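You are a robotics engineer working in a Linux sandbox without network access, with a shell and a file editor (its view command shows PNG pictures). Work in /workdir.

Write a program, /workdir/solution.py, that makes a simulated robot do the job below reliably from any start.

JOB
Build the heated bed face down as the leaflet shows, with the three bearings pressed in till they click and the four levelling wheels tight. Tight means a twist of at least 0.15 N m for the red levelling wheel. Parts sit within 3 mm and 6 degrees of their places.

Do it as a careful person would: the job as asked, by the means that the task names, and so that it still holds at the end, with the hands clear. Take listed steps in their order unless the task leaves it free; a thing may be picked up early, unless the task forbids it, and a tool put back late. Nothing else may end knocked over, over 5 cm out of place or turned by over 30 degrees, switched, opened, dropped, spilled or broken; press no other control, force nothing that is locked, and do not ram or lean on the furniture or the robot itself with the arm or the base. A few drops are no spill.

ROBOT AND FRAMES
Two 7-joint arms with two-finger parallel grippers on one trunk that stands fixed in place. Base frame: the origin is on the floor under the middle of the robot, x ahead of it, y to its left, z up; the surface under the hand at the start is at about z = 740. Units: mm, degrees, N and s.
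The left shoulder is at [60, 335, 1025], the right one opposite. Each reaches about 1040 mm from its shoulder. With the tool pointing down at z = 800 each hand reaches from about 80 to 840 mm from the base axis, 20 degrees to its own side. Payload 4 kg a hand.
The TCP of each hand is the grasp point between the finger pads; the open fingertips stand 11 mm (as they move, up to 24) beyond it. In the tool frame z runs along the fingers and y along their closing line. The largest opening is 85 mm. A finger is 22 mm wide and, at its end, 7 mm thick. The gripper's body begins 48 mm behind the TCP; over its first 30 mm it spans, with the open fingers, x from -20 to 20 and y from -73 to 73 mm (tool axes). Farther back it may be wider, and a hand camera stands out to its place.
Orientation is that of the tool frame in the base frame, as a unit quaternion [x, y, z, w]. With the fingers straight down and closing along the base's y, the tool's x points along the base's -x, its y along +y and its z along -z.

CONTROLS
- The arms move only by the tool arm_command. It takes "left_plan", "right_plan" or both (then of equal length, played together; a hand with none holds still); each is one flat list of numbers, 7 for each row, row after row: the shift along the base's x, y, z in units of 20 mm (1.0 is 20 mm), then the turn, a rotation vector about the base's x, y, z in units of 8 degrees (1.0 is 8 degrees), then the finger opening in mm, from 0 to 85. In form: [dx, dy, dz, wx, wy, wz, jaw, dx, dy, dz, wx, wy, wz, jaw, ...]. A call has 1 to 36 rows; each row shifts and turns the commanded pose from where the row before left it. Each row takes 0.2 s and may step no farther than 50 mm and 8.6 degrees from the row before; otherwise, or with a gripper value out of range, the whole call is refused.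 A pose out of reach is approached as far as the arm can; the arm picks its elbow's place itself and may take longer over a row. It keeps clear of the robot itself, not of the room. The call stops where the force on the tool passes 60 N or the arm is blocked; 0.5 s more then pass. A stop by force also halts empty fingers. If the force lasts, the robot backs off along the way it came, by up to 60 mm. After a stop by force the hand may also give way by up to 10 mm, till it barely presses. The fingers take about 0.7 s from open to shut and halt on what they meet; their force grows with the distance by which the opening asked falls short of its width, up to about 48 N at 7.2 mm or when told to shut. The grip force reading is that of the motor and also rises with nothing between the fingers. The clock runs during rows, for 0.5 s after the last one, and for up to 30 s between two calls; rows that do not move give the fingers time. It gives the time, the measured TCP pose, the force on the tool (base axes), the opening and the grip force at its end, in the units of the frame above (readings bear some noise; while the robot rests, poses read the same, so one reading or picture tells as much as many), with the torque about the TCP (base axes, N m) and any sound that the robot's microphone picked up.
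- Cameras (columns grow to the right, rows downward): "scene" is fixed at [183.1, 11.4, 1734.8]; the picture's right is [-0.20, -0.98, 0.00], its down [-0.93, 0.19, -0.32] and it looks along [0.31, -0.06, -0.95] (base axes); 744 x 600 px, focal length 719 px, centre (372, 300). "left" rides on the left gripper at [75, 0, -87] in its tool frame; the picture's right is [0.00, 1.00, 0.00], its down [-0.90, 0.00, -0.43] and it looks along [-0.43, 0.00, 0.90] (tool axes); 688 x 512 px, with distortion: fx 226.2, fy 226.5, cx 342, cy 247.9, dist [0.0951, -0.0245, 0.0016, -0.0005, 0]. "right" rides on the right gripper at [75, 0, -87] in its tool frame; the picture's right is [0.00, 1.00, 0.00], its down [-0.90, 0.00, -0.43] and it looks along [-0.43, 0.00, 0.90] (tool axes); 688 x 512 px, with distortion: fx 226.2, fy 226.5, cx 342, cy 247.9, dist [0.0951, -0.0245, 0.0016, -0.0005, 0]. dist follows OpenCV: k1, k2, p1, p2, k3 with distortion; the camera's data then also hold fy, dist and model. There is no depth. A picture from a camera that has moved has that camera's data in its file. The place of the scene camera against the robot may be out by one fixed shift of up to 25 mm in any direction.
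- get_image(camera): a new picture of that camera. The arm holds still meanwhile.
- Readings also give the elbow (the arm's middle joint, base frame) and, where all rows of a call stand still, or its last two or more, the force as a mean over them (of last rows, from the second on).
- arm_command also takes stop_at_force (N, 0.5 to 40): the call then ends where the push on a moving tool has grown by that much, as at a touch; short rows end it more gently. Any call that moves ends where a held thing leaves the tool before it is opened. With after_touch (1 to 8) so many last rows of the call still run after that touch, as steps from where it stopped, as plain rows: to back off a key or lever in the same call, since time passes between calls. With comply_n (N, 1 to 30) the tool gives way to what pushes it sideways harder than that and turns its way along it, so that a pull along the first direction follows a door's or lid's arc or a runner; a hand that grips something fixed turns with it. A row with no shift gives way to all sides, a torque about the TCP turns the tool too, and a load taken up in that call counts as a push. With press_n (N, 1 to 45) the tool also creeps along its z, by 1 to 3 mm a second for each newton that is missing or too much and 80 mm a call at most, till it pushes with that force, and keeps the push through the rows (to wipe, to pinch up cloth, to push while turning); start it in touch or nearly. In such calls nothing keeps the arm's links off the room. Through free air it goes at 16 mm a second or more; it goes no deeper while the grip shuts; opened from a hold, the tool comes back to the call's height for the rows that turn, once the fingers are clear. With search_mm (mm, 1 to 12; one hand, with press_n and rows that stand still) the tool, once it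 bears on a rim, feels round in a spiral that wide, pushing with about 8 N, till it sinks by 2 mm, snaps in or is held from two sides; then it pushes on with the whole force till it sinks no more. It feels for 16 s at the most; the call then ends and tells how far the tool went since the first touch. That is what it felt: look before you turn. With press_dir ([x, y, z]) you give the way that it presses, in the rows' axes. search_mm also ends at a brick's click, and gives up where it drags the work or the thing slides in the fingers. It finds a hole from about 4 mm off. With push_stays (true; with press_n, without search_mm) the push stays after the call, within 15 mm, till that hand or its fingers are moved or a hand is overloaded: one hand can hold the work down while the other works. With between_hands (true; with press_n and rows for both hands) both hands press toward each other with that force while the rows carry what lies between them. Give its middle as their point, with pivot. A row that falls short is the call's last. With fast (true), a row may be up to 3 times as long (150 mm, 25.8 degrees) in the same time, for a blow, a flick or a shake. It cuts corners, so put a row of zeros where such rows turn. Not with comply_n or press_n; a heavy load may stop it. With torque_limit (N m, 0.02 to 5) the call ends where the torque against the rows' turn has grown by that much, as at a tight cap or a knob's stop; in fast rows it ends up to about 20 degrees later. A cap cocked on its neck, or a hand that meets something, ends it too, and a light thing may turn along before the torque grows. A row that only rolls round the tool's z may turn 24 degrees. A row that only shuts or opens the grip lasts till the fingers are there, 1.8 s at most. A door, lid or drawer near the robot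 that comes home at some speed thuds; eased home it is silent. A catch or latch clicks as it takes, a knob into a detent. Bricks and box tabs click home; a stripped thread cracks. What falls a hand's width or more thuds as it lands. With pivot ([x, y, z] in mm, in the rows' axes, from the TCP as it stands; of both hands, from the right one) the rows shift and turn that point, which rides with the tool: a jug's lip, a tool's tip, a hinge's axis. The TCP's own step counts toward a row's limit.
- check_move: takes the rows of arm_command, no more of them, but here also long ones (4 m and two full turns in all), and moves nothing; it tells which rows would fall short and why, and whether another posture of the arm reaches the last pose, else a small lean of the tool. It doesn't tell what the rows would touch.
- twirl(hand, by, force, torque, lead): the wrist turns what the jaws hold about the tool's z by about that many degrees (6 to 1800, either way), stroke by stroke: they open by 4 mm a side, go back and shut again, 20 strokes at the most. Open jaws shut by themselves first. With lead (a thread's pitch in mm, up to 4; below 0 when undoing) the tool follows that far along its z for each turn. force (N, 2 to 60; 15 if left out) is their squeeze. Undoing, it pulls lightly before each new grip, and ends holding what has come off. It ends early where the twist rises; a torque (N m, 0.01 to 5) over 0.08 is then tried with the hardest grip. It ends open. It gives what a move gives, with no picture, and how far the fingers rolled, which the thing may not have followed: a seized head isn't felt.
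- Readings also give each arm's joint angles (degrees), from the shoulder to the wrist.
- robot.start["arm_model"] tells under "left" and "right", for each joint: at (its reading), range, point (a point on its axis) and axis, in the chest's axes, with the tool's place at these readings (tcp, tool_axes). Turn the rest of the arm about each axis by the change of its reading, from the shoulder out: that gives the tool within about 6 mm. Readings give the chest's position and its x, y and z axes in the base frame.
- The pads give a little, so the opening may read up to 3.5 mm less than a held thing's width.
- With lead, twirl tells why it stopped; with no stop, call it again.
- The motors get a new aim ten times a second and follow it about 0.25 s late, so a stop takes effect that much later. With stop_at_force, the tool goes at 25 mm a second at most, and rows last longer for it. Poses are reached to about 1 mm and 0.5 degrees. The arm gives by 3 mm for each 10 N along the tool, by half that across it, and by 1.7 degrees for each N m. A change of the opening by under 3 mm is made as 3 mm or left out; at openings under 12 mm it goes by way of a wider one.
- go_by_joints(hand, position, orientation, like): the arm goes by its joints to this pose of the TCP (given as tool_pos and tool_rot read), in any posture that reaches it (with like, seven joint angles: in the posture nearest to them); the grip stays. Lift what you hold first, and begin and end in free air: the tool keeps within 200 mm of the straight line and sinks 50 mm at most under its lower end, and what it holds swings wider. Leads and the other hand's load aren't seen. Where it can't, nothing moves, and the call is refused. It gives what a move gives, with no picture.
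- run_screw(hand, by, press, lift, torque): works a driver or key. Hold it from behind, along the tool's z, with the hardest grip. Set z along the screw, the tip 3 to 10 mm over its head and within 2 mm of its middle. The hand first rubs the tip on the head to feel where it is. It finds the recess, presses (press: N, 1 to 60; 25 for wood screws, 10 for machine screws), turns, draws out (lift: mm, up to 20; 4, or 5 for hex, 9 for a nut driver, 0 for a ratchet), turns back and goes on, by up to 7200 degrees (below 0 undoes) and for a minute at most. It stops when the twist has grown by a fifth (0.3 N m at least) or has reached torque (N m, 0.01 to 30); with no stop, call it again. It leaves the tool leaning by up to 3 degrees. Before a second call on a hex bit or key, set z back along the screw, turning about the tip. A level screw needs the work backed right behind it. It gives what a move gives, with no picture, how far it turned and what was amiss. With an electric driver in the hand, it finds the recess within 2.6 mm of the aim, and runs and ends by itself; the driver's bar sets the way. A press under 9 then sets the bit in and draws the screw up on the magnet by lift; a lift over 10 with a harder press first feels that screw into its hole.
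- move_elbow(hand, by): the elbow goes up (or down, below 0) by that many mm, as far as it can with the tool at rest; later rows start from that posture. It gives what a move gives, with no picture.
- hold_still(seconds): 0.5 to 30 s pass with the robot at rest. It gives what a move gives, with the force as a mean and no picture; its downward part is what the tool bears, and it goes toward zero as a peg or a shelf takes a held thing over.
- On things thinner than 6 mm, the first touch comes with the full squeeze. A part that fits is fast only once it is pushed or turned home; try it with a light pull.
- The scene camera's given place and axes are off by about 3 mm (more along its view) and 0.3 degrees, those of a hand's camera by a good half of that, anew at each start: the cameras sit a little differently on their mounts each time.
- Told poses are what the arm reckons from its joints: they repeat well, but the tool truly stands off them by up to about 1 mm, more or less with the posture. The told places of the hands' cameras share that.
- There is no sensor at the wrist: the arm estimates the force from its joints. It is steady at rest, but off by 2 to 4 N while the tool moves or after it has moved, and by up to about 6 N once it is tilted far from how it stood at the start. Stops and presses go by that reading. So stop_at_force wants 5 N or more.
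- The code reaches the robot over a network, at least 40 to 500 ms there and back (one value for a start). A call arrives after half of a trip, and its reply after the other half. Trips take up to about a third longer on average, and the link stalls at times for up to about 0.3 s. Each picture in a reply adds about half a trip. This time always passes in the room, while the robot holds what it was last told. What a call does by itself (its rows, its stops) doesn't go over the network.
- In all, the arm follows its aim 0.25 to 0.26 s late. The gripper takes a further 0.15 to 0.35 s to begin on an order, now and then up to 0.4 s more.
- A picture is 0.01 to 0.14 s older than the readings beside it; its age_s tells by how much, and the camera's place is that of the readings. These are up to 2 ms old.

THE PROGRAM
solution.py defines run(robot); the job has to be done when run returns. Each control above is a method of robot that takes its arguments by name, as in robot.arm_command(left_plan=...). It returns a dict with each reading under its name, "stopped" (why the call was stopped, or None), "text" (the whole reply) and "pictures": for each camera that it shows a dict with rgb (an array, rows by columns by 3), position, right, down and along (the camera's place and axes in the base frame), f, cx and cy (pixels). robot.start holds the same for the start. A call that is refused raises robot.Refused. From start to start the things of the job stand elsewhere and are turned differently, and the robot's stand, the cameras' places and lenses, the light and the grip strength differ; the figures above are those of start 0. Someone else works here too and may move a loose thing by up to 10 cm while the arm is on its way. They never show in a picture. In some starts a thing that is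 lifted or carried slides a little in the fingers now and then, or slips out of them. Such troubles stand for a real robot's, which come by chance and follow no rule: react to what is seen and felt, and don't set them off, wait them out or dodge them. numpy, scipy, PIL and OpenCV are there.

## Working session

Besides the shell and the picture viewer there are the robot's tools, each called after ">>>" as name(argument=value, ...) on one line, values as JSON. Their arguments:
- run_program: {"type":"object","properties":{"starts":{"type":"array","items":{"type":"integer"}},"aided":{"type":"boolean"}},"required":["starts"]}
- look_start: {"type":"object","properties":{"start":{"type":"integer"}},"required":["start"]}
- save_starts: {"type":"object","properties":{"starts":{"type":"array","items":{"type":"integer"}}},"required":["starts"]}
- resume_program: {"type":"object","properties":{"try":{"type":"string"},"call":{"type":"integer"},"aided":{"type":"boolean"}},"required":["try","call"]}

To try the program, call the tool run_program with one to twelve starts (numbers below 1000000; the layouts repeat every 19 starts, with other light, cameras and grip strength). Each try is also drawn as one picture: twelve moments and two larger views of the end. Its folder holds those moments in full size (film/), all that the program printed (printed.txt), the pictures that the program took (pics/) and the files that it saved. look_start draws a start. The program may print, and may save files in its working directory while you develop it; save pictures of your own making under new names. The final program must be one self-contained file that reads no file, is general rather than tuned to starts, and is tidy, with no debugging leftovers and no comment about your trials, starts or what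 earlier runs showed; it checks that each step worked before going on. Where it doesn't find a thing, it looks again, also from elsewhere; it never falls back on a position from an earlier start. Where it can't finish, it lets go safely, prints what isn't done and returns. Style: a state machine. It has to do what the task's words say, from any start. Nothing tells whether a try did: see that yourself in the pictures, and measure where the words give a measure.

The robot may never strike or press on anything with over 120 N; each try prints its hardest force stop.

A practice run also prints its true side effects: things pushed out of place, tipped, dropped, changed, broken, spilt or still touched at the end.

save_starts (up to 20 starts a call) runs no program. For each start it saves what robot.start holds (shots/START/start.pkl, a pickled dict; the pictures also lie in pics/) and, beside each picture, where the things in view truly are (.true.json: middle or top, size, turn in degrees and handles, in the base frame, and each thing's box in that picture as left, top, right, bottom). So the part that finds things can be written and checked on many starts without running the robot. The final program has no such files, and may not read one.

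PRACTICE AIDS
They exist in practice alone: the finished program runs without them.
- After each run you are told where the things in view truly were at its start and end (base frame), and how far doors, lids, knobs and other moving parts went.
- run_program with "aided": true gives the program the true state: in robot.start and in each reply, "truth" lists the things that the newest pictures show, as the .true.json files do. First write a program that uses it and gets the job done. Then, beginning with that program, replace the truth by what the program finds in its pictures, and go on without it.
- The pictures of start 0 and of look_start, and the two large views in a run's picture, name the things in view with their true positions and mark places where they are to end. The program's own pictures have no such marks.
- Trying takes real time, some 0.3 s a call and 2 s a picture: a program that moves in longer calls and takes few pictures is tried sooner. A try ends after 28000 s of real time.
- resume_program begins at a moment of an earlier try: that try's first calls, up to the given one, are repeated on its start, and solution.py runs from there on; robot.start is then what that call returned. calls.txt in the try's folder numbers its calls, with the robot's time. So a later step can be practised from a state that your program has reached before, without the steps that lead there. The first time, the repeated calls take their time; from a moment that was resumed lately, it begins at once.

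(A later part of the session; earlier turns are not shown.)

```bash
cd /workdir/dev; cat p4_arm.py p5_bench.py
```

```text
# ---------------------------------------------------------------- arms

WRIST_BACK = 309.5
ARM_SPAN = 722.0
ROLL_RANGE = (0.0, 335.0)
CRUISE = BENCH + 82.0


class Stance:
    """A tool pose as a place, an unwrapped yaw and a lean (a turn about a level axis)."""

    def __init__(self, p, yaw, lean=(0.0, 0.0, 0.0)):
        self.p, self.yaw, self.lean = np.array(p, float), float(yaw), np.array(lean, float)

    @property
    def pose(self):
        return Pose(self.p, turn(self.lean) @ spin(self.yaw) @ TOOL_DOWN)

    def shifted(self, shift):
        return Stance(self.p + shift, self.yaw, self.lean)

    def at(self, z):
        return Stance(at_height(self.p, z), self.yaw, self.lean)

    def toward(self, other, part):
        return Stance(self.p + (other.p - self.p) * part, self.yaw + (other.yaw - self.yaw) * part,
                      self.lean + (other.lean - self.lean) * part)

    @staticmethod
    def of(pose, near_yaw):
        lean = lean_of(-pose.R[:, 2])
        yaw = bearing_of((turn(-lean) @ pose.R @ TOOL_DOWN)[:, 0])
        return Stance(pose.p, near_yaw + wrap(yaw - near_yaw), lean)


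class Arm:
    """One arm: keeps the commanded pose, plays paths and takes pictures."""

    def __init__(self, robot, name):
        self.robot, self.name = robot, name
        self.side = 1 if name == "left" else -1
        self.shoulder = np.array(robot.start["chest position"], float) + [60.0, 335.0 * self.side, 0.0]
        self.mount = np.zeros(6)
        self.gains = None
        self.load, self.as_gripped, self.parked = None, None, False
        self.bias, self.looks = np.zeros(3), 0
        self.jaw, self.clicks = 85.0, 0
        self.read(robot.start)
        self.aim = self.measured

    def read(self, reply):
        self.reply = reply
        self.width = float(reply[self.name + "_grip_width"])
        self.force = np.array(reply[self.name + "_force"], float)
        self.twist = float(reply[self.name + "_ft_torque"][2])
        self.clicks += any("heard" in line and ("snap" in line or "click" in line) for line in reply["text"].splitlines())
        self.reading = np.array(reply[self.name + "_tool_pos"], float)
        pose = Pose(self.reading + self.bias, Rotation.from_quat(reply[self.name + "_tool_rot"]).as_matrix())
        forearm = bearing_of(pose([0, 0, -WRIST_BACK]) - reply[self.name + "_elbow"])
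        self.measured = Stance.of(pose, forearm + self.side * (180 - reply[self.name + "_joint angles"][6]))

    @property
    def pose(self):
        return self.measured.pose

    def spare_reach(self, p, lean=(0.0, 0.0, 0.0)):
        """How much farther the arm could stretch with the tool over that place, high enough to travel."""
        return ARM_SPAN - np.linalg.norm(at_height(p, max(p[2], CRUISE)) + turn(lean) @ UP * WRIST_BACK - self.shoulder)

    def yaw_range(self, p):
        """The least and the greatest yaw that the wrist can take at that place."""
        out = bearing_of(np.asarray(p) - self.shoulder)
        return sorted(out + self.side * roll for roll in ROLL_RANGE)

    def stance_for(self, pose):
        """The tool pose as a stance whose yaw is as near to the wrist's range as whole turns can bring it."""
        return Stance.of(pose, np.mean(self.yaw_range(pose.p)))

    def can_take(self, stance):
        low, high = self.yaw_range(stance.p)
        return self.spare_reach(stance.p, stance.lean) > 5 and low + 5 <= stance.yaw <= high - 5

    def send(self, rows, goal, **options):
        reply = self.robot.arm_command(**{self.name + "_plan": [float(x) for row in rows for x in row]}, **options)
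        self.read(reply)
        miss = self.measured.p - goal.p
        if reply["stopped"] or "press_n" in options or np.linalg.norm(miss) > 4.0:
            self.aim = self.measured
        else:
            self.aim = goal if options else goal.toward(self.measured, 0.2)
        return reply

    def move(self, *goals, jaw=None, step=45.0, rest=0, **options):
        """Goes through the stances in straight lines; tells whether the path was played to its end."""
        if jaw is not None:
            self.jaw = float(np.clip(jaw, 0, 85))
        path = [self.aim]
        for goal in goals:
            start = path[-1]
            swing = np.hypot(goal.yaw - start.yaw, np.linalg.norm(goal.lean - start.lean))
            n = int(max(1, np.ceil(np.linalg.norm(goal.p - start.p) / step), np.ceil(swing / 8.0)))
            path += [start.toward(goal, (k + 1) / n) for k in range(n)]
        path += [path[-1]] * rest
        rows = [np.r_[(b.p - a.p) / 20, turn_vector(b.pose.R @ a.pose.R.T) / 8, self.jaw] for a, b in zip(path, path[1:])]
        for first in range(0, len(rows), 36):
            last = min(first + 36, len(rows))
            if self.send(rows[first:last], path[last], **options)["stopped"]:
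                return False
        return np.linalg.norm(self.measured.p - path[-1].p) < 8.0

    def roll(self, by, lead=0.0, **options):
        """Turns the upright tool, following a thread of that lead; tells whether it went all the way."""
        n, climb = int(abs(by) // 23.5) + 1, lead * by / 360
        rows = [[0, 0, climb / n / 20, 0, 0, by / n / 8, self.jaw]] * n
        return not self.send(rows, Stance(self.aim.p + climb * UP, self.aim.yaw + by), **options)["stopped"]

    def grip(self, jaw):
        self.jaw = float(np.clip(jaw, 0, 85))
        self.send([[0] * 6 + [self.jaw]], self.aim)
        return self.width

    def look(self):
        picture = self.robot.get_image(camera=self.name)["pictures"][self.name]
        if self.gains is None:
            self.gains = white_balance(picture["rgb"])
        view = View(picture, self.width, self.mount, self.gains)
        self.looks += 1
        change = (view.tool.p - self.reading - self.bias) / min(self.looks, 12)
        self.bias = self.bias + change
        self.aim, self.measured = self.aim.shifted(change), self.measured.shifted(change)
        return view


# ---------------------------------------------------------------- what lies where

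CELL = 2.0
CHART_CORNER = np.array([180.0, -660.0])
CHART_SHAPE = (660, 420)
HUB = np.array([540.0, 0.0, BENCH])
HUB_RADIUS = 170.0


class Setback(Exception):
    """A step did not work out; it may be tried again after another look."""


def cells_of(points):
    return (np.asarray(points)[..., :2] - CHART_CORNER) / CELL


def cell_index(points):
    cells = np.clip(np.round(cells_of(points)).astype(int), 0, np.array(CHART_SHAPE[::-1]) - 1)
    return cells[..., 1], cells[..., 0]


def footprints(solids):
    return filled([cells_of(solid) for solid in solids], CHART_SHAPE)


def distance_from(mask):
    return np.minimum(cv2.distanceTransform((~mask).view(np.uint8), cv2.DIST_L2, 3), 1000) * CELL


def outline_of(points):
    return cv2.convexHull(np.asarray(points)[:, :2].astype(np.float32))


class Relief:
    """For each place and height over the bench: how far it is, sideways, from anything that stands as high."""

    def __init__(self, solids):
        heights = np.zeros(CHART_SHAPE)
        for solid in sorted(solids, key=lambda solid: solid[:, 2].max()):
            heights[footprints([solid])] = solid[:, 2].max() - BENCH
        self.gaps = np.stack([distance_from(heights > level) for level in np.arange(0, 64, 2.0)])

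    def clearance(self, points):
        levels = np.clip((points[:, 2] - BENCH - 0.5) // 2, 0, len(self.gaps) - 1).astype(int)
        return float(self.gaps[(levels, *cell_index(points))].min())


class Thing:
    """One part. Its place is in the frame of its base (a hand, the plate, the tray), or else in the robot's."""

    def __init__(self, shape, place, base=None):
        self.shape, self.place, self.base = shape, place, base
        self.seen_in, self.astray = None, False

    @property
    def pose(self):
        return self.base.pose * self.place if self.base else self.place

    def bodies(self):
        return [self.pose(body) for body in self.shape.bodies]

    def rest_on(self, base, pose):
        self.base, self.place = base, base.pose.inverse() * pose if base else pose

    def lose(self):
        """It is somewhere near its last place, but nobody knows where or which side up."""
        self.rest_on(None, self.pose.levelled(BENCH))
        self.shape, self.astray = self.shape.upright, True


def plate_zone(pose, margin):
    """The room that the plate and its bracket take up."""
    edge = 75 + margin
    return [pose(box(-edge, edge, -edge, edge, 0, 0)), pose(box(-82 - margin, -42 + margin, 70, 100 + margin, 0, 0))]


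class Bench:
    """What is known about the things on the bench."""

    def __init__(self):
        self.plate, self.things, self.fitted = None, [], {}
        self.mat = np.zeros(CHART_SHAPE, bool)
        self.off_mat = np.zeros(CHART_SHAPE, np.float32)

    def loose(self, shape=None):
        return [thing for thing in self.things
                if shape in (None, thing.shape.upright) and thing not in self.fitted.values() and not isinstance(thing.base, Arm)]

    def astray(self):
        return [thing for thing in self.things if thing.astray]

    def lies_well(self, thing):
        """Whether it stands upright on the bench itself, clear of the other things."""
        others = footprints([body for other in self.things + [self.plate] if other is not thing for body in other.bodies()])
        level = not thing.shape.tipped and not thing.pose.lean.any() and thing.pose.p[2] == BENCH
        return level and not (grown(others, 2) & footprints(thing.bodies())).any()

    def open_seats(self, seats):
        return [seat for seat in seats if seat not in self.fitted]

    def relief(self, without=None):
        things = [thing for thing in self.things + [self.plate] if thing is not without and not isinstance(thing.base, Arm)]
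        return Relief([body for thing in things for body in thing.bodies()])

    def masked(self, view, things):
        """The pixels that these things, and whatever the hands hold, fill in the picture."""
        things = list(things) + [thing for thing in self.things if isinstance(thing.base, Arm)]
        return view.cover([body for thing in things for body in thing.bodies()], 2)

    def built(self):
        return [self.plate, *self.fitted.values()]

    def chart_mat(self, views):
        """Marks where the pictures show the cutting mat: nothing tall stands there."""
        grid = np.stack(np.meshgrid(np.arange(CHART_SHAPE[1]), np.arange(CHART_SHAPE[0])), -1) * CELL + CHART_CORNER
        grid = np.dstack([grid, np.full(CHART_SHAPE, BENCH)])
        for view in views:
            pixels = view.project(grid)
            near = np.linalg.norm(grid - view.camera.p, axis=2) < 480
            self.mat |= (view.sample(view.layer("mat"), pixels) > 0.5) & view.open_to(pixels) & near
        under = grown(footprints([body for thing in self.things + [self.plate] for body in thing.bodies()]), 6)
        self.mat = grown(shrunk(self.mat | under, 3), 3)
        self.off_mat = distance_from(grown(shrunk(self.mat, 35), 35))

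    def take_stock(self, views):
        """Finds the plate and all loose parts in the pictures; gives the names of what is missing."""
        if self.fitted:
            missing = [] if any(self.see_plate(view) for view in views) else [PLATE.name]
        else:
            poses = vote(views, PLATE, HUB + [80, 0, 0], 320, [view.hidden for view in views])
            if not poses:
                return [PLATE.name]
            missing, self.plate = [], Thing(PLATE, poses[0])
        masks = [self.masked(view, self.built()) for view in views]
        for shape in LOOSE_SHAPES:
            things = self.loose(shape)
            wanted = shape.count - sum(thing.shape is shape and thing not in things for thing in self.things)
            poses = vote(views, shape, HUB + [80, 0, 0], 480, masks)[:wanted] if wanted else []
            missing += [shape.name] * (wanted - len(poses))
            while things and poses:
                thing, pose = min(itertools.product(things, poses), key=lambda pair: apart(pair[0].pose.p, pair[1].p))
                things.remove(thing)
                poses.remove(pose)
                thing.shape, thing.astray = shape, False
                thing.rest_on(None, like(pose, thing.pose, shape))
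            for thing in things if shape.grip else []:
                thing.lose()
            for pose in poses:
                self.things.append(Thing(shape, pose))
                if shape is TRAY:
                    self.things += [Thing(BEARING, pocket, self.things[-1]) for pocket in TRAY_POCKETS]
        self.chart_mat(views)
        return missing

    def observe(self, view):
        """Brings the loose things near the camera up to date; one may have been moved since it was last seen."""
        hidden = self.masked(view, self.built())
        strays = []
        for thing in self.loose():
            if thing.base is None and apart(thing.pose.p, view.camera.p) < 240:
                sighting = judged(view, thing.shape, thing.pose, hidden)
                if sighting.merit > 0.45:
                    thing.place, thing.seen_in = sighting.pose, view
                else:
                    strays.append(thing)
        for thing in strays:
            others = [other for other in self.loose(thing.shape) if other is not thing]
            for sighting in search(view, thing.shape, hidden, thing.pose.p, 130):
                if sighting.merit > 0.45 and all(apart(sighting.pose.p, other.pose.p) > 14 for other in others):
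                    dbg('  stray', thing.shape.name, thing.pose.p, '->', sighting.pose.p, sighting.merit)
                    thing.place, thing.seen_in = like(sighting.pose, thing.pose, thing.shape), view
                    break

    def silhouettes(self, views, shape):
        """The part's colour in the pictures, without its known fellows. Among grey things only its tone tells it."""
        greys = [body for other in self.things + [self.plate] if other.shape in (PLATE, CARRIAGE, TRAY) for body in other.bodies()]
        for view in views if shape.colour in ("pale", "grey") else []:
            view.layer(shape.colour)[...] *= np.where(view.cover(greys, 3), view.layer("midtone"), 1)
        fellows = [other for other in self.things if other.shape is shape and not other.astray]
        return Silhouettes(shape, views, [self.masked(view, fellows) for view in views])

    def fit_plate(self, view, guess, hidden):
        """Fits the plate's print and edges, leaving out what the parts on it would hide."""
        for reaches in ((6, 4, 2.5), (2.5, 1.5)):
            on_it = [guess(thing.place(body)) for thing in self.things if thing.base is self.plate for body in thing.shape.bodies]
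            sighting = fit(view, PLATE, guess, (6, 6, 1.0, 0.05, 0.05, 5), reaches, hidden | view.cover(on_it, 2))
            guess = sighting.pose.levelled(BENCH)
        dbg('  plate', sighting.pose.p, 'moved', sighting.pose.p - self.plate.pose.p, 'yaw %.2f %.2f' % (sighting.pose.yaw, sighting.pose.yaw - self.plate.pose.yaw), 'sup %.2f' % sighting.support, sighting.count, sighting.spread[[0, 1, 2, 5]])
        return sighting

    def see_plate(self, view, hidden=None):
        """Follows the plate from where it last lay; gives its pose as this picture shows it, or None."""
        before = self.plate.pose
        hidden = self.masked(view, []) | (view.hidden if hidden is None else hidden)
        sighting = self.fit_plate(view, before, hidden)
        if sighting.support < 0.7:
            guesses = guess_by_marks(view, PLATE, before.p, 130, before.yaw + np.arange(-60, 61, 3.0), hidden, BENCH)
            sighting = max((self.fit_plate(view, guess, hidden) for guess in guesses), key=lambda s: s.support ** 3 * s.count)
            if sighting.support < 0.88 or sighting.count < 90:
                return None
        if sighting.count < 40 or sighting.spread[:2].max() > 0.6:
            return None
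        self.plate.place = sighting.pose.levelled(BENCH)
        return sighting.pose

    def see_seat(self, view, plate, seat):
        """Where a part has to go. The holders are the carriage's, which has a little play on the screws."""
        if seat.shape is not BEARING:
            return plate * seat.place
        hidden = self.masked(view, [thing for thing in self.things if thing.shape is BEARING])
        sighting = fit(view, CARRIAGE, plate * CARRIAGE_SEAT.place, (0.6, 0.6, 0.2, 0.01, 0.01, 0.4), (2.5, 1.5), hidden)
        dbg('  carriage', (plate.inverse() * sighting.pose).p, wrap(sighting.pose.yaw - plate.yaw), sighting.support, sighting.count)
        return sighting.pose * CARRIAGE_SEAT.place.inverse() * seat.place


def like(pose, earlier, shape):
    """Of the poses that look the same, the one turned least from an earlier one."""
    return min((pose * Pose([0, 0, 0], spin(angle)) for angle in shape.turns()), key=lambda p: abs(wrap(p.yaw - earlier.yaw)))
```

```bash
cd /workdir/dev; cat p6_plan.py p8_job.py
```

```text
# ---------------------------------------------------------------- choosing grasps and places

RIGHTING_LEANS = (-20.0, 55.0)


class Grasp:
    """A way to take a part: the tool's yaw against the part's, a lean about the fingers' closing line, a slide
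    along the part, and a skew that the closing fingers take out by turning the part."""

    def __init__(self, shape, yaw, lean=0.0, along=0.0, skew=0.0):
        self.shape, self.yaw, self.lean, self.along, self.skew = shape, yaw, lean, along, skew
        self.opening = 85.0 if skew else shape.grip.opening
        self.awkwardness = abs(lean - RIGHTING_LEANS[0] * shape.tipped) / 8 + abs(along) / 15 + abs(skew) / 6

    def stance(self, arm, pose):
        yaw = (pose.yaw if self.shape.period else 0.0) + self.yaw
        lean = turn(self.lean * heading(yaw + self.skew + 90))
        tip = spin(pose.yaw) @ self.shape.grip.tip + self.along * heading(yaw)
        tip[2] = max(tip[2], 2 + 11 * abs(np.sin(np.radians(self.lean))))
        tool = Pose(tip + lean @ UP * finger_reach(self.shape.grip.width), lean @ spin(yaw + self.skew) @ TOOL_DOWN)
        return arm.stance_for(Pose(pose.p, turn(pose.lean)) * tool)


def all_grasps(shape, leaning):
    if shape.tipped:
        return [Grasp(shape, yaw, lean, -4.0) for yaw in shape.grip.turns for lean in (0, -10, -20, -30)]
    leans = (0, 10, -10, 17, -17, 24, -24, 30, -30, 36, -36) if leaning else (0,)
    slides = (0, 15, -15, 30, -30) if leaning and shape is PAD else (0,)
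    skews = (0, 15, -15, 28, -28, 40, -40) if leaning and shape is PAD else (0,)
    return [Grasp(shape, *way) for way in itertools.product(shape.grip.turns, leans, slides, skews)]


def stance_cost(bench, relief, arm, stance, opening):
    """How ill a stance suits: near other things, off the mat, or at the end of the arm's reach."""
    if not arm.can_take(stance):
        return np.inf
    points = stance.pose(gripper_points(round(opening)))
    clearance = relief.clearance(points)
    return (6 * ramp(clearance, 4, 0) + ramp(clearance, 14, 0) + bench.off_mat[cell_index(points)].max() / 50
            + 6 * ramp(points[:, 2].min() - BENCH, 0, -3) + 1.5 * ramp(arm.spare_reach(stance.p, stance.lean), 35, 5))


def ranked_grasps(bench, arm, thing, leaning=False):
    """The grasps by which this arm can take the thing, with their costs, the best first."""
    relief = bench.relief(without=thing)
    ranked = []
    for grasp in all_grasps(thing.shape, leaning):
        stance = grasp.stance(arm, thing.pose)
        cost = stance_cost(bench, relief, arm, stance, grasp.opening) + grasp.awkwardness
        behind = thing.shape is BRACKET and grasp.yaw < 0
        ranked.append((cost + abs(stance.yaw - arm.aim.yaw) / 600 + 1.5 * behind, grasp))
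    return sorted((entry for entry in ranked if entry[0] < np.inf), key=lambda entry: entry[0])


def landing(arm, held, target, angle):
    """The stance that brings a held part to the target, turned by the angle about its own upright axis."""
    return arm.stance_for(target * Pose([0, 0, 0], spin(angle)) * held.inverse())


def best_landing(bench, relief, arm, shape, held, seat):
    """The cost and angle of the best landing on a seat; the camera should see as much of the plate as it can."""
    options = []
    for angle in shape.turns():
        stance = landing(arm, held, bench.plate.pose * seat.place, angle)
        cost = stance_cost(bench, relief, arm, stance, shape.grip.width + 8)
        options.append((cost + apart(stance.pose(CAMERA_AT), bench.plate.pose.p) / 60, angle))
    return min(options)


def best_delivery(bench, arms, seats):
    """The cheapest way to take a loose part straight to one of the seats: (arm, thing, grasp, seat), or None."""
    relief, options = bench.relief(), []
    for arm in arms:
        for thing in bench.loose():
            fitting = [seat for seat in seats if seat.shape is thing.shape]
            for cost, grasp in ranked_grasps(bench, arm, thing)[:2 if thing.shape.period else 1] if fitting else []:
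                held = grasp.stance(arm, thing.pose).pose.inverse() * thing.pose
                for seat in fitting:
                    shared = all(other.spare_reach(bench.plate.pose(seat.place.p)) > 10 for other in arms)
                    total = cost + best_landing(bench, relief, arm, thing.shape, held, seat)[0] + arm.parked + 2 * shared
                    options.append((total, (arm, thing, grasp, seat)))
    cost, delivery = min(options, key=lambda option: option[0], default=(np.inf, None))
    return delivery if cost < np.inf else None


def setting_down(thing, yaw):
    """The tool's pose that sets its load down on the hub: level, or swung upright if it had tipped over."""
    R = spin(yaw) @ thing.place.R.T
    if thing.shape.tipped:
        R = turn(RIGHTING_LEANS[1] * heading(yaw + 90)) @ spin(yaw) @ TOOL_DOWN
    load = thing.place(np.vstack(thing.shape.bodies)) @ R.T
    return Pose(HUB - at_height(load.mean(0), load[:, 2].min()), R)


def free_spot(bench, arms, arm, keep_free):
    """The stance at which the arm can set its load down on free mat, in reach of a hand that can fit it."""
    thing, relief, opening = arm.load, bench.relief(), round(arm.load.shape.grip.opening)
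    taken = footprints([body for other in bench.things + [bench.plate] if other is not thing for body in other.bodies()])
    room = distance_from(taken | footprints(keep_free) | ~bench.mat)
    seats = [bench.plate.pose(seat.place.p) for seat in bench.open_seats(SEATS) if seat.shape is thing.shape.upright]
    served = {other: sum(other.spare_reach(seat) > 10 for seat in seats) / max(len(seats), 1) for other in arms}
    spots = HUB + list(itertools.product(np.arange(-200, 201, 10.0), np.arange(-300, 301, 10.0), [0.0]))
    spots = np.array([spot for spot in spots if arm.spare_reach(spot) > 25])
    unhandy = [4 * (1 - max(served[other] for other in arms if other.spare_reach(spot) > 25)) + apart(spot, thing.pose.p) / 150
               for spot in spots]
    outward, (row, column), options = unit((spots - arm.shoulder) * [1, 1, 0]), cell_index(HUB), []
    for yaw in range(0, 360, 15):
        tool = setting_down(thing, yaw)
        solids = [tool(thing.place(body)) for body in thing.shape.bodies] + [tool(solid) for solid in gripper_solids(opening)]
        shadow = footprints([solid for solid in solids if solid[:, 2].min() < BENCH + 15])
        margins = cv2.erode(room, shadow[row - 55:row + 56, column - 55:column + 56].astype(np.uint8))[cell_index(spots)]
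        # The wrist takes the steep lean of a righting only sideways.
        costs = unhandy + 4 * ramp(margins, 22, 2) + 12 * (margins < 2) + thing.shape.tipped * 20 * ramp(abs(outward @ heading(yaw)), 0.2, 0.6)
        for k in np.argsort(costs)[:12]:
            stance = arm.stance_for(tool.moved(spots[k] - HUB))
            options.append((costs[k] + stance_cost(bench, relief, arm, stance, opening) + abs(stance.yaw - arm.aim.yaw) / 200, stance))
    cost, stance = min(options, key=lambda option: option[0])
    dbg('  spot cost', cost)
    if cost == np.inf:
        raise Setback("there is no free spot on the mat")
    return stance


def in_the_way(bench, goal):
    """The loose things that the plate would meet on its way to the goal, or lie too close to there."""
    sweep = np.vstack([plate_zone(pose, 7)[0] for pose in (bench.plate.pose, goal)])
    zones = [outline_of(zone) for zone in [sweep] + plate_zone(goal, 14)]
    outlines = {thing: outline_of(np.vstack(thing.bodies())) for thing in bench.loose() if thing.base is None}
    return [thing for thing, shape in outlines.items() if any(cv2.intersectConvexConvex(shape, zone)[0] > 1 for zone in zones)]


def holding_stance(arm, plate, out, swing, flip, lean):
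    """Shut fingertips on the middle of the plate's edge that faces out, the hand leaning away from the plate."""
    away = plate.yaw + out + swing
    tilt = turn(lean * heading(away + 90))
    tip = plate((60.5 + abs(swing) / 10) * heading(out) + (PLATE_TOP + 7 * np.sin(np.radians(lean))) * UP)
    return arm.stance_for(Pose(tip + tilt @ UP * finger_reach(0), tilt @ spin(away + flip) @ TOOL_DOWN))


def best_holding(bench, relief, arms, plate, seat, current=None):
    """The cost and the way (hand and stance) of holding the plate while the other hand turns this seat's wheel."""
    wheel, options = plate(seat.place.p), []
    for (holder, worker), *way in itertools.product((arms, arms[::-1]), (0, 90, 180, 270), (0, 25, -25), (90, -90), (30, 22)):
        out, swing, _, lean = way
        if worker.spare_reach(wheel) > 5 and heading(out) @ seat.place.p < 0:
            stance = holding_stance(holder, plate, *way)
            one = np.linspace(stance.pose([0, 0, -WRIST_BACK]), holder.shoulder, 30)[:, :2]
            gap = np.linalg.norm(one[:, None] - np.linspace(wheel, worker.shoulder, 30)[:, :2], axis=2).min()
            cost = (stance_cost(bench, relief, holder, stance, 0) + 8 * ramp(gap, 260, 120) + ramp(worker.spare_reach(wheel), 25, 5)
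                    + 0.3 * (lean < 30) + abs(swing) / 60)
            options.append((cost - ((holder, *way) == current), (holder, *way)))
    return min(options, key=lambda option: option[0], default=(np.inf, None))


def workplace(bench, arms):
    """Where the plate is best worked on: all its seats in reach, and few parts to be moved or handed over."""
    plate, options = bench.plate.pose, []
    takers = {thing: [arm for arm in arms if arm.spare_reach(thing.pose.p) > 10]
              or [max(arms, key=lambda arm: arm.spare_reach(thing.pose.p))] for thing in bench.loose() if thing.shape is not TRAY}
    spots = [plate.p] + [HUB + offset for offset in itertools.product(np.arange(-70, 101, 10.0), np.arange(-120, 141, 10.0), [0.0])]
    for spot in spots:
        goal = Pose(spot, plate.R)
        spare = {seat: {arm: arm.spare_reach(goal(seat.place(seat.shape.grip.tip))) for arm in arms} for seat in SEATS}
        if min(max(reach.values()) for reach in spare.values()) < 25:
            continue
        cost = apart(spot, plate.p) / 200 + 0.5 * (spot is not spots[0])
        for thing, hands in takers.items():
            strain = np.mean([ramp(max(spare[seat][arm] for arm in hands), 30, 12) for seat in SEATS if seat.shape is thing.shape])
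            cost += strain * {BEARING: 4, CARRIAGE: 4}.get(thing.shape, 1)
        cost += sum({TRAY: 50, CARRIAGE: 4}.get(thing.shape, 1) for thing in in_the_way(bench, goal))
        options.append((cost, goal))
    relief, least, best = Relief([body for tray in bench.loose(TRAY) for body in tray.bodies()]), np.inf, plate
    for cost, goal in sorted(options, key=lambda option: option[0])[:60]:
        if cost < least:
            cost += max(best_holding(bench, relief, arms, goal, seat)[0] for seat in WHEEL_SEATS)
            least, best = (cost, goal) if cost < least else (least, best)
    return best


# ---------------------------------------------------------------- the job

SURVEY = [[(500, 210, 985, 0), (670, 210, 985, 0)], [(440, 120, 950, 40), (600, 60, 930, 90), (690, 160, 920, 10)]]
MOST_SETBACKS = 12
MOST_STEPS = 150
CALIBRATION = [(25, 70, 45, 0), (95, 35, -45, 0), (165, 85, 0, 45), (235, 70, -45, 0), (305, 35, 45, 15)]


class Builder:
    """The state machine. Each state does one piece of work, checks it, and gives the state that comes next."""

    def __init__(self, robot):
        self.robot = robot
        self.bench = Bench()
        self.hands = Hands(robot, self.bench)
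        self.arms = self.hands.arms
        self.tight = set()
        self.interrupted, self.setbacks = None, 0

    def run(self):
        state = self.start
        state = resumed(self, state)  # dbg(
        for _ in range(MOST_STEPS):
            if state not in (self.empty_hands, self.recover, self.look_again, self.retrieve):
                self.interrupted = state
            checkpoint(self, state)  # dbg(
            try:
                state = state()
            except Moved as moved:
                dbg('MOVED', moved)
                state = self.empty_hands
            except (Setback, self.robot.Refused) as trouble:
                print("Setback:", trouble)
                dbg('SETBACK', trouble)
                self.setbacks += 1
                state = self.recover
            if state is None or self.setbacks > MOST_SETBACKS:
                break
        self.withdraw()

    def start(self):
        for arm in self.arms:
            self.hands.go(arm, self.hands.parking(arm))
            arm.parked = True
        return self.survey

    def look_round(self):
        views = []
        for tour in SURVEY:
            for arm in self.arms:
                for x, y, z, yaw in tour:
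                    self.hands.travel(arm, Stance([x, y * arm.side, z], yaw * arm.side), jaw=85)
                    views.append(arm.look())
            missing = self.bench.take_stock(views)
            dbg('STOCK', missing, [(t.shape.name, t.pose.p[:2].round().tolist()) for t in self.bench.loose()])
            if not missing:
                return
        raise Setback("not found: " + ", ".join(missing))

    def survey(self):
        self.look_round()
        return self.make_room

    def make_room(self):
        """Draws the plate to where the hands can work on it, after clearing its way."""
        goal = workplace(self.bench, self.arms)
        blocking = [thing for thing in in_the_way(self.bench, goal) if thing.shape.grip]
        dbg('ROOM', self.bench.plate.pose.p, goal.p, [t.shape.name for t in blocking])
        if blocking:
            sweep = np.vstack([plate_zone(pose, 8)[0] for pose in (self.bench.plate.pose, goal)])
            self.hands.set_aside(blocking[0], [sweep] + plate_zone(goal, 10))
        elif apart(goal.p, self.bench.plate.pose.p) > 8:
            self.hands.drag_plate(goal)
        else:
            return self.calibrate_cameras
        return self.make_room

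    def calibrate_cameras(self):
        for arm in sorted(self.arms, key=lambda arm: arm.parked):
            centre, views = self.bench.plate.pose.p, []
            for roll, ahead, aside, higher in CALIBRATION:
                yaw = bearing_of(centre - arm.shoulder) + arm.side * roll
                p = at_height(centre + heading(yaw) * ahead + heading(yaw + 90) * aside, CRUISE + higher)
                p = p + unit(at_height(arm.shoulder - p, 0)) * max(0.0, 20 - arm.spare_reach(p))
                self.hands.travel(arm, inward(Stance(p, yaw), arm), jaw=85)
                views.append(arm.look())
                self.hands.see_plate(arm, views[-1])
            mount, pose, support = calibrate(views, self.bench.plate.pose)
            dbg('MOUNT', arm.name, mount, pose.p, pose.yaw, support)
            if support < 0.7 or np.abs(mount[:3]).max() > 7:
                raise Setback("the pictures of the plate do not agree")
            arm.mount, self.bench.plate.place = mount, pose
        return self.lay_pads

    def fit_one(self, seats):
        """Fits one more part to these seats, or first brings it within reach; tells whether all are filled."""
        seats = self.bench.open_seats(seats)
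        if not seats:
            return True
        delivery = best_delivery(self.bench, self.arms, seats)
        if delivery:
            arm, thing, grasp, seat = delivery
            self.hands.pick(arm, thing, grasp)
            self.hands.fit_part(arm, seat)
        else:
            thing = min(self.bench.loose(seats[0].shape), key=lambda thing: apart(thing.pose.p, HUB))
            self.hands.set_aside(thing, plate_zone(self.bench.plate.pose, 10))
        return False

    def lay_pads(self):
        return self.hang_bracket if self.fit_one(PAD_SEATS) else self.lay_pads

    def hang_bracket(self):
        return self.stack_spacers if self.fit_one([BRACKET_SEAT]) else self.hang_bracket

    def stack_spacers(self):
        return self.lower_carriage if self.fit_one(SPACER_SEATS) else self.stack_spacers

    def lower_carriage(self):
        return self.press_bearings if self.fit_one([CARRIAGE_SEAT]) else self.lower_carriage

    def press_bearings(self):
        return self.start_wheels if self.fit_one(BEARING_SEATS) else self.press_bearings

    def start_wheels(self):
        return self.clamp_bracket if self.fit_one(WHEEL_SEATS) else self.start_wheels

    def pin_plate(self, seats):
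        """Has one hand hold the plate; gives the other hand and the one of these seats that it is to work on."""
        relief = Relief([body for thing in self.bench.loose() for body in thing.bodies()])
        options = [(*best_holding(self.bench, relief, self.arms, self.bench.plate.pose, seat, self.hands.holding), seat) for seat in seats]
        cost, way, seat = min(options, key=lambda option: option[0])
        dbg('  holding cost', cost)
        if cost == np.inf:
            raise Setback("the hands cannot both reach the plate")
        if way != self.hands.holding:
            self.hands.hold_plate(*way)
        return self.hands.other(self.hands.holder), seat

    def clamp_bracket(self):
        """The bracket swings freely until its wheel is tight, so that wheel comes first, and a look at the bracket."""
        arm, seat = self.pin_plate(WHEEL_SEATS[:1])
        if seat not in self.tight:
            self.hands.tighten_wheel(arm, seat)
            self.tight.add(seat)
        if abs(self.hands.bracket_skew(arm)) < 3.2:
            return self.tighten_wheels
        self.tight.remove(seat)
        self.hands.loosen_wheel(arm, seat)
        return self.square_bracket

    def square_bracket(self):
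        tail = self.bench.fitted[BRACKET_SEAT].pose(BRACKET_TAIL)
        arm = max(self.arms, key=lambda arm: min(arm.spare_reach(tail), 30) - 20 * (arm is self.hands.holder))
        if arm is self.hands.holder:
            self.hands.let_plate_go()
        self.setbacks += 1
        for _ in range(3):
            if abs(self.hands.bracket_skew(arm)) < 2:
                break
            self.hands.swing_bracket(arm)
        return self.clamp_bracket

    def tighten_wheels(self):
        seats = [seat for seat in WHEEL_SEATS if seat not in self.tight]
        if not seats:
            return None
        arm, seat = self.pin_plate(seats)
        self.hands.tighten_wheel(arm, seat)
        self.tight.add(seat)
        return self.tighten_wheels

    def empty_hands(self):
        for arm in self.arms:
            if arm.load:
                self.hands.put_down(arm, plate_zone(self.bench.plate.pose, 10))
        return self.retrieve

    def recover(self):
        self.hands.let_plate_go()
        self.empty_hands()
        return self.retrieve if self.bench.astray() else self.look_again

    def look_again(self):
        self.look_round()
        return self.retrieve

    def retrieve(self):
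        """Finds a part that has fallen or was knocked, and stands it on free mat unless it lies well."""
        if not self.bench.astray():
            return self.interrupted
        thing = self.bench.astray()[0]
        if not self.hands.locate(thing):
            self.setbacks += 1
            return self.look_again
        if self.bench.lies_well(thing):
            thing.astray = False
        elif not self.hands.fell_home(thing):
            self.hands.set_aside(thing, plate_zone(self.bench.plate.pose, 10))
        return self.retrieve

    def withdraw(self):
        """Lets go of everything, takes the hands away and says what is not done."""
        steps = [self.hands.let_plate_go, self.empty_hands] + [functools.partial(self.hands.park, arm) for arm in self.arms]
        for step in steps:
            try:
                step()
            except (Moved, Setback, self.robot.Refused) as trouble:
                print("While withdrawing:", trouble)
        undone = [f"a {seat.shape.name} is not fitted" for seat in self.bench.open_seats(SEATS)]
        undone += ["a wheel is not tight" for seat in WHEEL_SEATS if seat not in self.tight]
        print("Not done: " + "; ".join(undone) if undone else "The heated bed is built.")


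def run(robot):
    robot = Log(robot)  # dbg(
    Builder(robot).run()
```

```bash
cd /workdir/dev; sed -n 1,270p p7_hands.py
```

```text
# ---------------------------------------------------------------- what the hands can do

SQUEEZE = 8.0
WHEEL_OPENING = 50.0
WHEEL_TWIST = 0.36
STROKE = 319.0
BRACKET_TAIL = np.array([0.0, 37.0, 9.0])
PROBES = [np.zeros(3)] * 2 + [radius * heading(angle) for radius, first, step in ((0.8, 0, 60), (1.6, 0, 45))
                              for angle in sorted(np.arange(first, 360, step), key=lambda a: a % 180)]


class Moved(Exception):
    """A thing is not where it was planned for; the step has to be planned anew."""


def inward(stance, arm):
    """The nearest stance over the middle of the mat, where the hand can turn without meeting anything tall."""
    offset = at_height(stance.p - HUB, 0)
    p = stance.p - offset * max(0.0, 1 - HUB_RADIUS / max(np.linalg.norm(offset), 1.0))
    return Stance(p, np.clip(stance.yaw, *arm.yaw_range(p)), stance.lean)


class Hands:
    """The two arms and the moves that they make on the bench."""

    def __init__(self, robot, bench):
        self.robot, self.bench = robot, bench
        self.arms = [Arm(robot, "left"), Arm(robot, "right")]
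        self.holder = self.holding = None

    def other(self, arm):
        return self.arms[arm is self.arms[0]]

    # ---- getting about

    def move(self, arm, *goals, **options):
        """Like Arm.move, but a load that has left the fingers is a setback."""
        arrived = arm.move(*goals, **options)
        if arm.load and (arm.width < arm.jaw + 2.5 or "left the tool" in str(arm.reply["stopped"])):
            self.give_up(arm, arm.load, "slipped out of the fingers")
        return arrived

    def give_up(self, arm, thing, why):
        """Opens the fingers on a thing that has to be looked for again."""
        arm.load = None
        thing.lose()
        arm.grip(max(arm.jaw, arm.width + 12))
        raise Setback(f"the {thing.shape.name} {why}")

    def go(self, arm, *goals, **options):
        if not self.move(arm, *goals, **options):
            raise Setback(f"the {arm.name} arm was stopped on its way")

    def rise(self, arm, jaw=None):
        self.go(arm, arm.aim.at(max(arm.aim.p[2], CRUISE)), step=20, jaw=jaw)

    def travel(self, arm, goal, jaw=None):
        """Lifts clear of everything, crosses by the middle of the mat and comes down to the goal."""
        if self.other(arm) is not self.holder:
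            self.park(self.other(arm))
        arm.parked = False
        self.cross(arm, goal, jaw)

    def cross(self, arm, goal, jaw=None):
        if arm.aim.p[2] < CRUISE - 3:
            self.rise(arm)
        start, above = arm.aim, goal.at(max(goal.p[2], CRUISE))
        path = [above]
        if apart(start.p, goal.p) > 130 or abs(start.yaw - goal.yaw) > 25:
            path = [inward(start, arm), inward(above, arm), above]
        self.go(arm, *path, jaw=jaw)
        if goal.p[2] < above.p[2]:
            self.go(arm, goal, step=15)

    def parking(self, arm):
        return Stance([400.0, 420.0 * arm.side, 1060.0], 30.0 * arm.side)

    def park(self, arm):
        if not arm.parked:
            self.cross(arm, self.parking(arm))
            arm.parked = True

    def steer(self, arm, goal):
        """Brings the tool over the goal as closely as the arm can."""
        self.go(arm, goal, step=10)
        for _ in range(3):
            miss = at_height(arm.measured.p - goal.p, 0)
            if np.linalg.norm(miss) < 0.35:
                break
            self.go(arm, arm.aim.shifted(-miss))

    def lookout(self, arm, stance):
        """Above the stance, with the camera as nearly over that place as the arm and the room allow."""
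        for shift in (50, 25):
            above = stance.at(CRUISE).shifted(heading(stance.yaw) * shift)
            if not stance.lean.round().any() and arm.can_take(above) and self.bench.off_mat[cell_index(above.p)] < 10:
                return above
        return stance.at(CRUISE)

    # ---- looking

    def see_plate(self, arm, view):
        """The plate's pose as this hand sees it; if it is not found, the hand looks again from higher up."""
        for height in (0, 60, 130):
            if height:
                self.go(arm, inward(arm.aim.at(CRUISE + height), arm))
                view = arm.look()
            hidden = view.hidden
            if self.holder and self.holder is not arm:
                hidden = hidden | view.cover([self.holder.pose(solid) for solid in gripper_solids(0.0)], 4)
            pose = self.bench.see_plate(view, hidden)
            if pose:
                return pose
        raise Setback("the plate is not to be seen")

    def find(self, arm, thing):
        """Looks at a loose thing from where the hand is, and from higher up if it is not there."""
        subject, before = thing.base or thing, thing.pose
        for height in (0, 110):
            if height:
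                self.go(arm, inward(arm.aim.at(CRUISE + height), arm))
            view = arm.look()
            self.bench.observe(view)
            if subject.seen_in is view:
                dbg('  found', thing.shape.name, thing.pose.p, 'shift', thing.pose.p - before.p, 'yaw %.1f' % thing.pose.yaw)
                if height or apart(thing.pose.p, before.p) > 12 or abs(wrap(thing.pose.yaw - before.yaw)) > 10:
                    raise Moved(thing.shape.name)
                return
        if subject is thing:
            thing.lose()
        raise Setback(f"the {subject.shape.name} is not where it was")

    def over_mat(self, arm, stance):
        """The stance, drawn toward the hub as far as the arm's reach and the mat's edge ask."""
        for part in np.linspace(0, 1, 16):
            nearer = stance.shifted(part * at_height(HUB - stance.p, 0))
            if arm.can_take(nearer) and self.bench.off_mat[cell_index(nearer.p)] < 10:
                break
        return nearer

    def look_from_all_sides(self, site, height):
        tours = []
        for arm in self.arms:
            for yaw in np.linspace(*arm.yaw_range(site), 14)[1:-1]:
                wished = [Stance(at_height(site + ahead * heading(yaw) + aside * heading(yaw + 90), CRUISE + height), yaw)
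                          for ahead, aside in np.array([(-60, 70), (-60, -70), (55, -60), (55, 60)]) * (1 + height / 250) + (60, 0)]
                tour = [self.over_mat(arm, stance) for stance in wished]
                cost = sum(apart(a.p, b.p) for a, b in zip(wished, tour)) + abs(yaw - arm.aim.yaw) / 4 + 60 * arm.parked
                tours.append((cost if all(map(arm.can_take, tour)) else np.inf, arm, tour))
        _, arm, tour = min(tours, key=lambda option: option[0])
        self.travel(arm, tour[0], jaw=85)
        views = [arm.look()]
        for stance in tour[1:]:
            self.go(arm, stance)
            views.append(arm.look())
        return views

    def locate(self, thing):
        """Looks for a thing that is astray, first from high up and then closely; tells whether it was found."""
        site = thing.pose.p
        for height, radius, least in ((110, 200, 0.15), (0, 28, 0.2)):
            views = self.look_from_all_sides(site, height)
            for view in views[:2] if apart(site, self.bench.plate.pose.p) < 150 else []:
                self.bench.see_plate(view)
            match, rest, pose = self.bench.silhouettes(views, thing.shape.upright).find(site, radius)
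            dbg('LOCATE', thing.shape.name, height, site, 'match %.2f' % match, [(t['centre'], t['yaw'], t['tilt']) for t in self.robot.truth or [] if thing.shape.name in t['name']])
            if match < least:
                return False
            site = rest.middle(pose)
        if np.linalg.norm(pose.lean) < 8:
            lowest = site[2] - rest.height / 2
            pose = Pose(site - spin(pose.yaw) @ (rest.low + rest.high) / 2, spin(pose.yaw))
            pose = pose.levelled(BENCH if lowest < BENCH + 2 else pose.p[2])
        thing.shape = rest
        thing.rest_on(None, pose)
        return True

    def see_load(self, arm, view, freedom):
        """The load's place in the tool's frame, as fitted to the picture."""
        sighting = fit(view, arm.load.shape, view.tool * arm.load.place, freedom, (4, 3, 2, 1.5), frame=view.tool.R)
        return view.tool.inverse() * sighting.pose, sighting.support

    # ---- taking and leaving

    def pick(self, arm, thing, grasp, exactly=True):
        shape = thing.shape
        dbg('PICK', shape.name, arm.name, thing.pose.p, 'grasp', grasp.yaw, grasp.lean, grasp.along, grasp.skew)
        self.travel(arm, self.lookout(arm, grasp.stance(arm, thing.pose)), jaw=grasp.opening)
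        if not thing.astray:
            self.find(arm, thing)
        stance = grasp.stance(arm, thing.pose)
        self.go(arm, stance.at(max(stance.p[2] + 30, BENCH + 68)), step=25)
        self.move(arm, stance, step=5, stop_at_force=10)
        if arm.measured.p[2] - stance.p[2] > (max(2.5, shape.height - shape.grip.tip[2] - 6) if thing.astray else 2.5):
            self.give_up(arm, thing, "cannot be reached round")
        width = arm.grip(shape.grip.width - SQUEEZE)
        if not shape.grip.width - 4.5 < width < (80 if grasp.skew else shape.grip.width + 2.5):
            self.give_up(arm, thing, "is not between the fingers")
        arm.load = thing
        thing.rest_on(arm, thing.pose)
        if exactly and shape is not BEARING:
            self.see_grip(arm, arm.look())
        self.rise(arm)
        if exactly and shape is BEARING:
            thing.place, support = self.see_load(arm, arm.look(), (2, 0.01, 0.01, 0.01, 0.01, 0.01))
            dbg('  bearing held', thing.place.p, support)
            thing.place.p[1] = 0.0
            arm.as_gripped = thing.place

    def see_grip(self, arm, view):
        """Closing fingers centre and straighten a part; along them, the look from above still has a say."""
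        thing = arm.load
        seen, support = self.see_load(arm, view, (1.5, 2, 0.01, 0.01, 0.01, 3 if thing.shape.period else 0.01))
        dbg('  grip w', arm.width, 'held', thing.place.p, seen.p, 'turn', turn_vector(seen.R @ thing.place.R.T), 'sup %.2f' % support)
        if abs(seen.p[0] - thing.place.p[0]) > 3.0 or support < 0.4:
            self.give_up(arm, thing, "does not sit well in the fingers")
        arm.as_gripped = seen
        thing.place = Pose([0.3 * thing.place.p[0] + 0.7 * seen.p[0], seen.p[1], thing.place.p[2]], seen.R)

    def release(self, arm, base, pose, by=8.0):
        thing, arm.load = arm.load, None
        arm.grip(max(arm.width, thing.shape.grip.width) + by)
        thing.rest_on(base, pose)
        return thing

    def put_down(self, arm, keep_free):
        """Sets the load down on free mat. One that had tipped over rocks upright when it is let go."""
        stance = free_spot(self.bench, self.arms, arm, keep_free)
        dbg('PUT DOWN', arm.load.shape.name, stance.p, stance.yaw, stance.lean)
        self.travel(arm, stance.shifted(24 * UP))
        if self.move(arm, stance.shifted(8 * UP), step=5, stop_at_force=8):
            self.move(arm, stance.shifted(-3 * UP), step=2, stop_at_force=6)
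        dbg('  down', arm.measured.p - stance.p, arm.reply[arm.name + '_joint angles'])
        thing = self.release(arm, None, arm.load.pose.levelled(BENCH), by=12)
        thing.astray = False
        if thing.shape.tipped:
            thing.lose()
        self.rise(arm)

    def set_aside(self, thing, keep_free):
        """Carries a thing that is in the way, or out of upright reach, to a better spot."""
        options = [(cost + 0.5 * arm.parked, arm, grasp) for arm in self.arms
                   for cost, grasp in ranked_grasps(self.bench, arm, thing, leaning=True)[:1]]
        if not options:
            raise Setback(f"no hand reaches the {thing.shape.name}")
        _, arm, grasp = min(options, key=lambda option: option[0])
        self.pick(arm, thing, grasp, exactly=False)
        self.put_down(arm, keep_free)

    def drag_plate(self, goal):
        """Pinches one of the plate's screws and slides the plate over the mat."""
        plate, options = self.bench.plate, []
        relief = Relief([body for thing in self.bench.loose() for body in thing.bodies()])
        for arm, screw, yaw in itertools.product(self.arms, SCREWS, range(0, 360, 30)):
            ends = [arm.stance_for(Pose(pose(screw) + (9 + finger_reach(5)) * UP, spin(yaw) @ TOOL_DOWN)) for pose in (plate.pose, goal)]
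            cost = sum(stance_cost(self.bench, relief, arm, stance, 26) for stance in ends) + abs(ends[0].yaw - ends[1].yaw)
            ahead = np.dot(unit(plate.pose(screw) - plate.pose.p), unit(goal.p - plate.pose.p))
            options.append((cost - ahead + 0.5 * arm.parked + apart(ends[0].pose(CAMERA_AT), plate.pose.p) / 100, arm, screw, ends[0]))
        cost, arm, screw, stance = min(options, key=lambda option: option[0])
        if cost == np.inf:
            raise Setback("no hand reaches a screw of the plate")
        dbg('DRAG', arm.name, screw, stance.p, stance.yaw, 'to', goal.p)
        self.travel(arm, stance.at(CRUISE), jaw=26)
        pose = self.see_plate(arm, arm.look())
        if apart(pose(screw), stance.p) > 12:
            raise Moved(PLATE.name)
        stance = Stance(at_height(pose(screw), stance.p[2]), stance.yaw)
        self.go(arm, stance.at(CRUISE))
```

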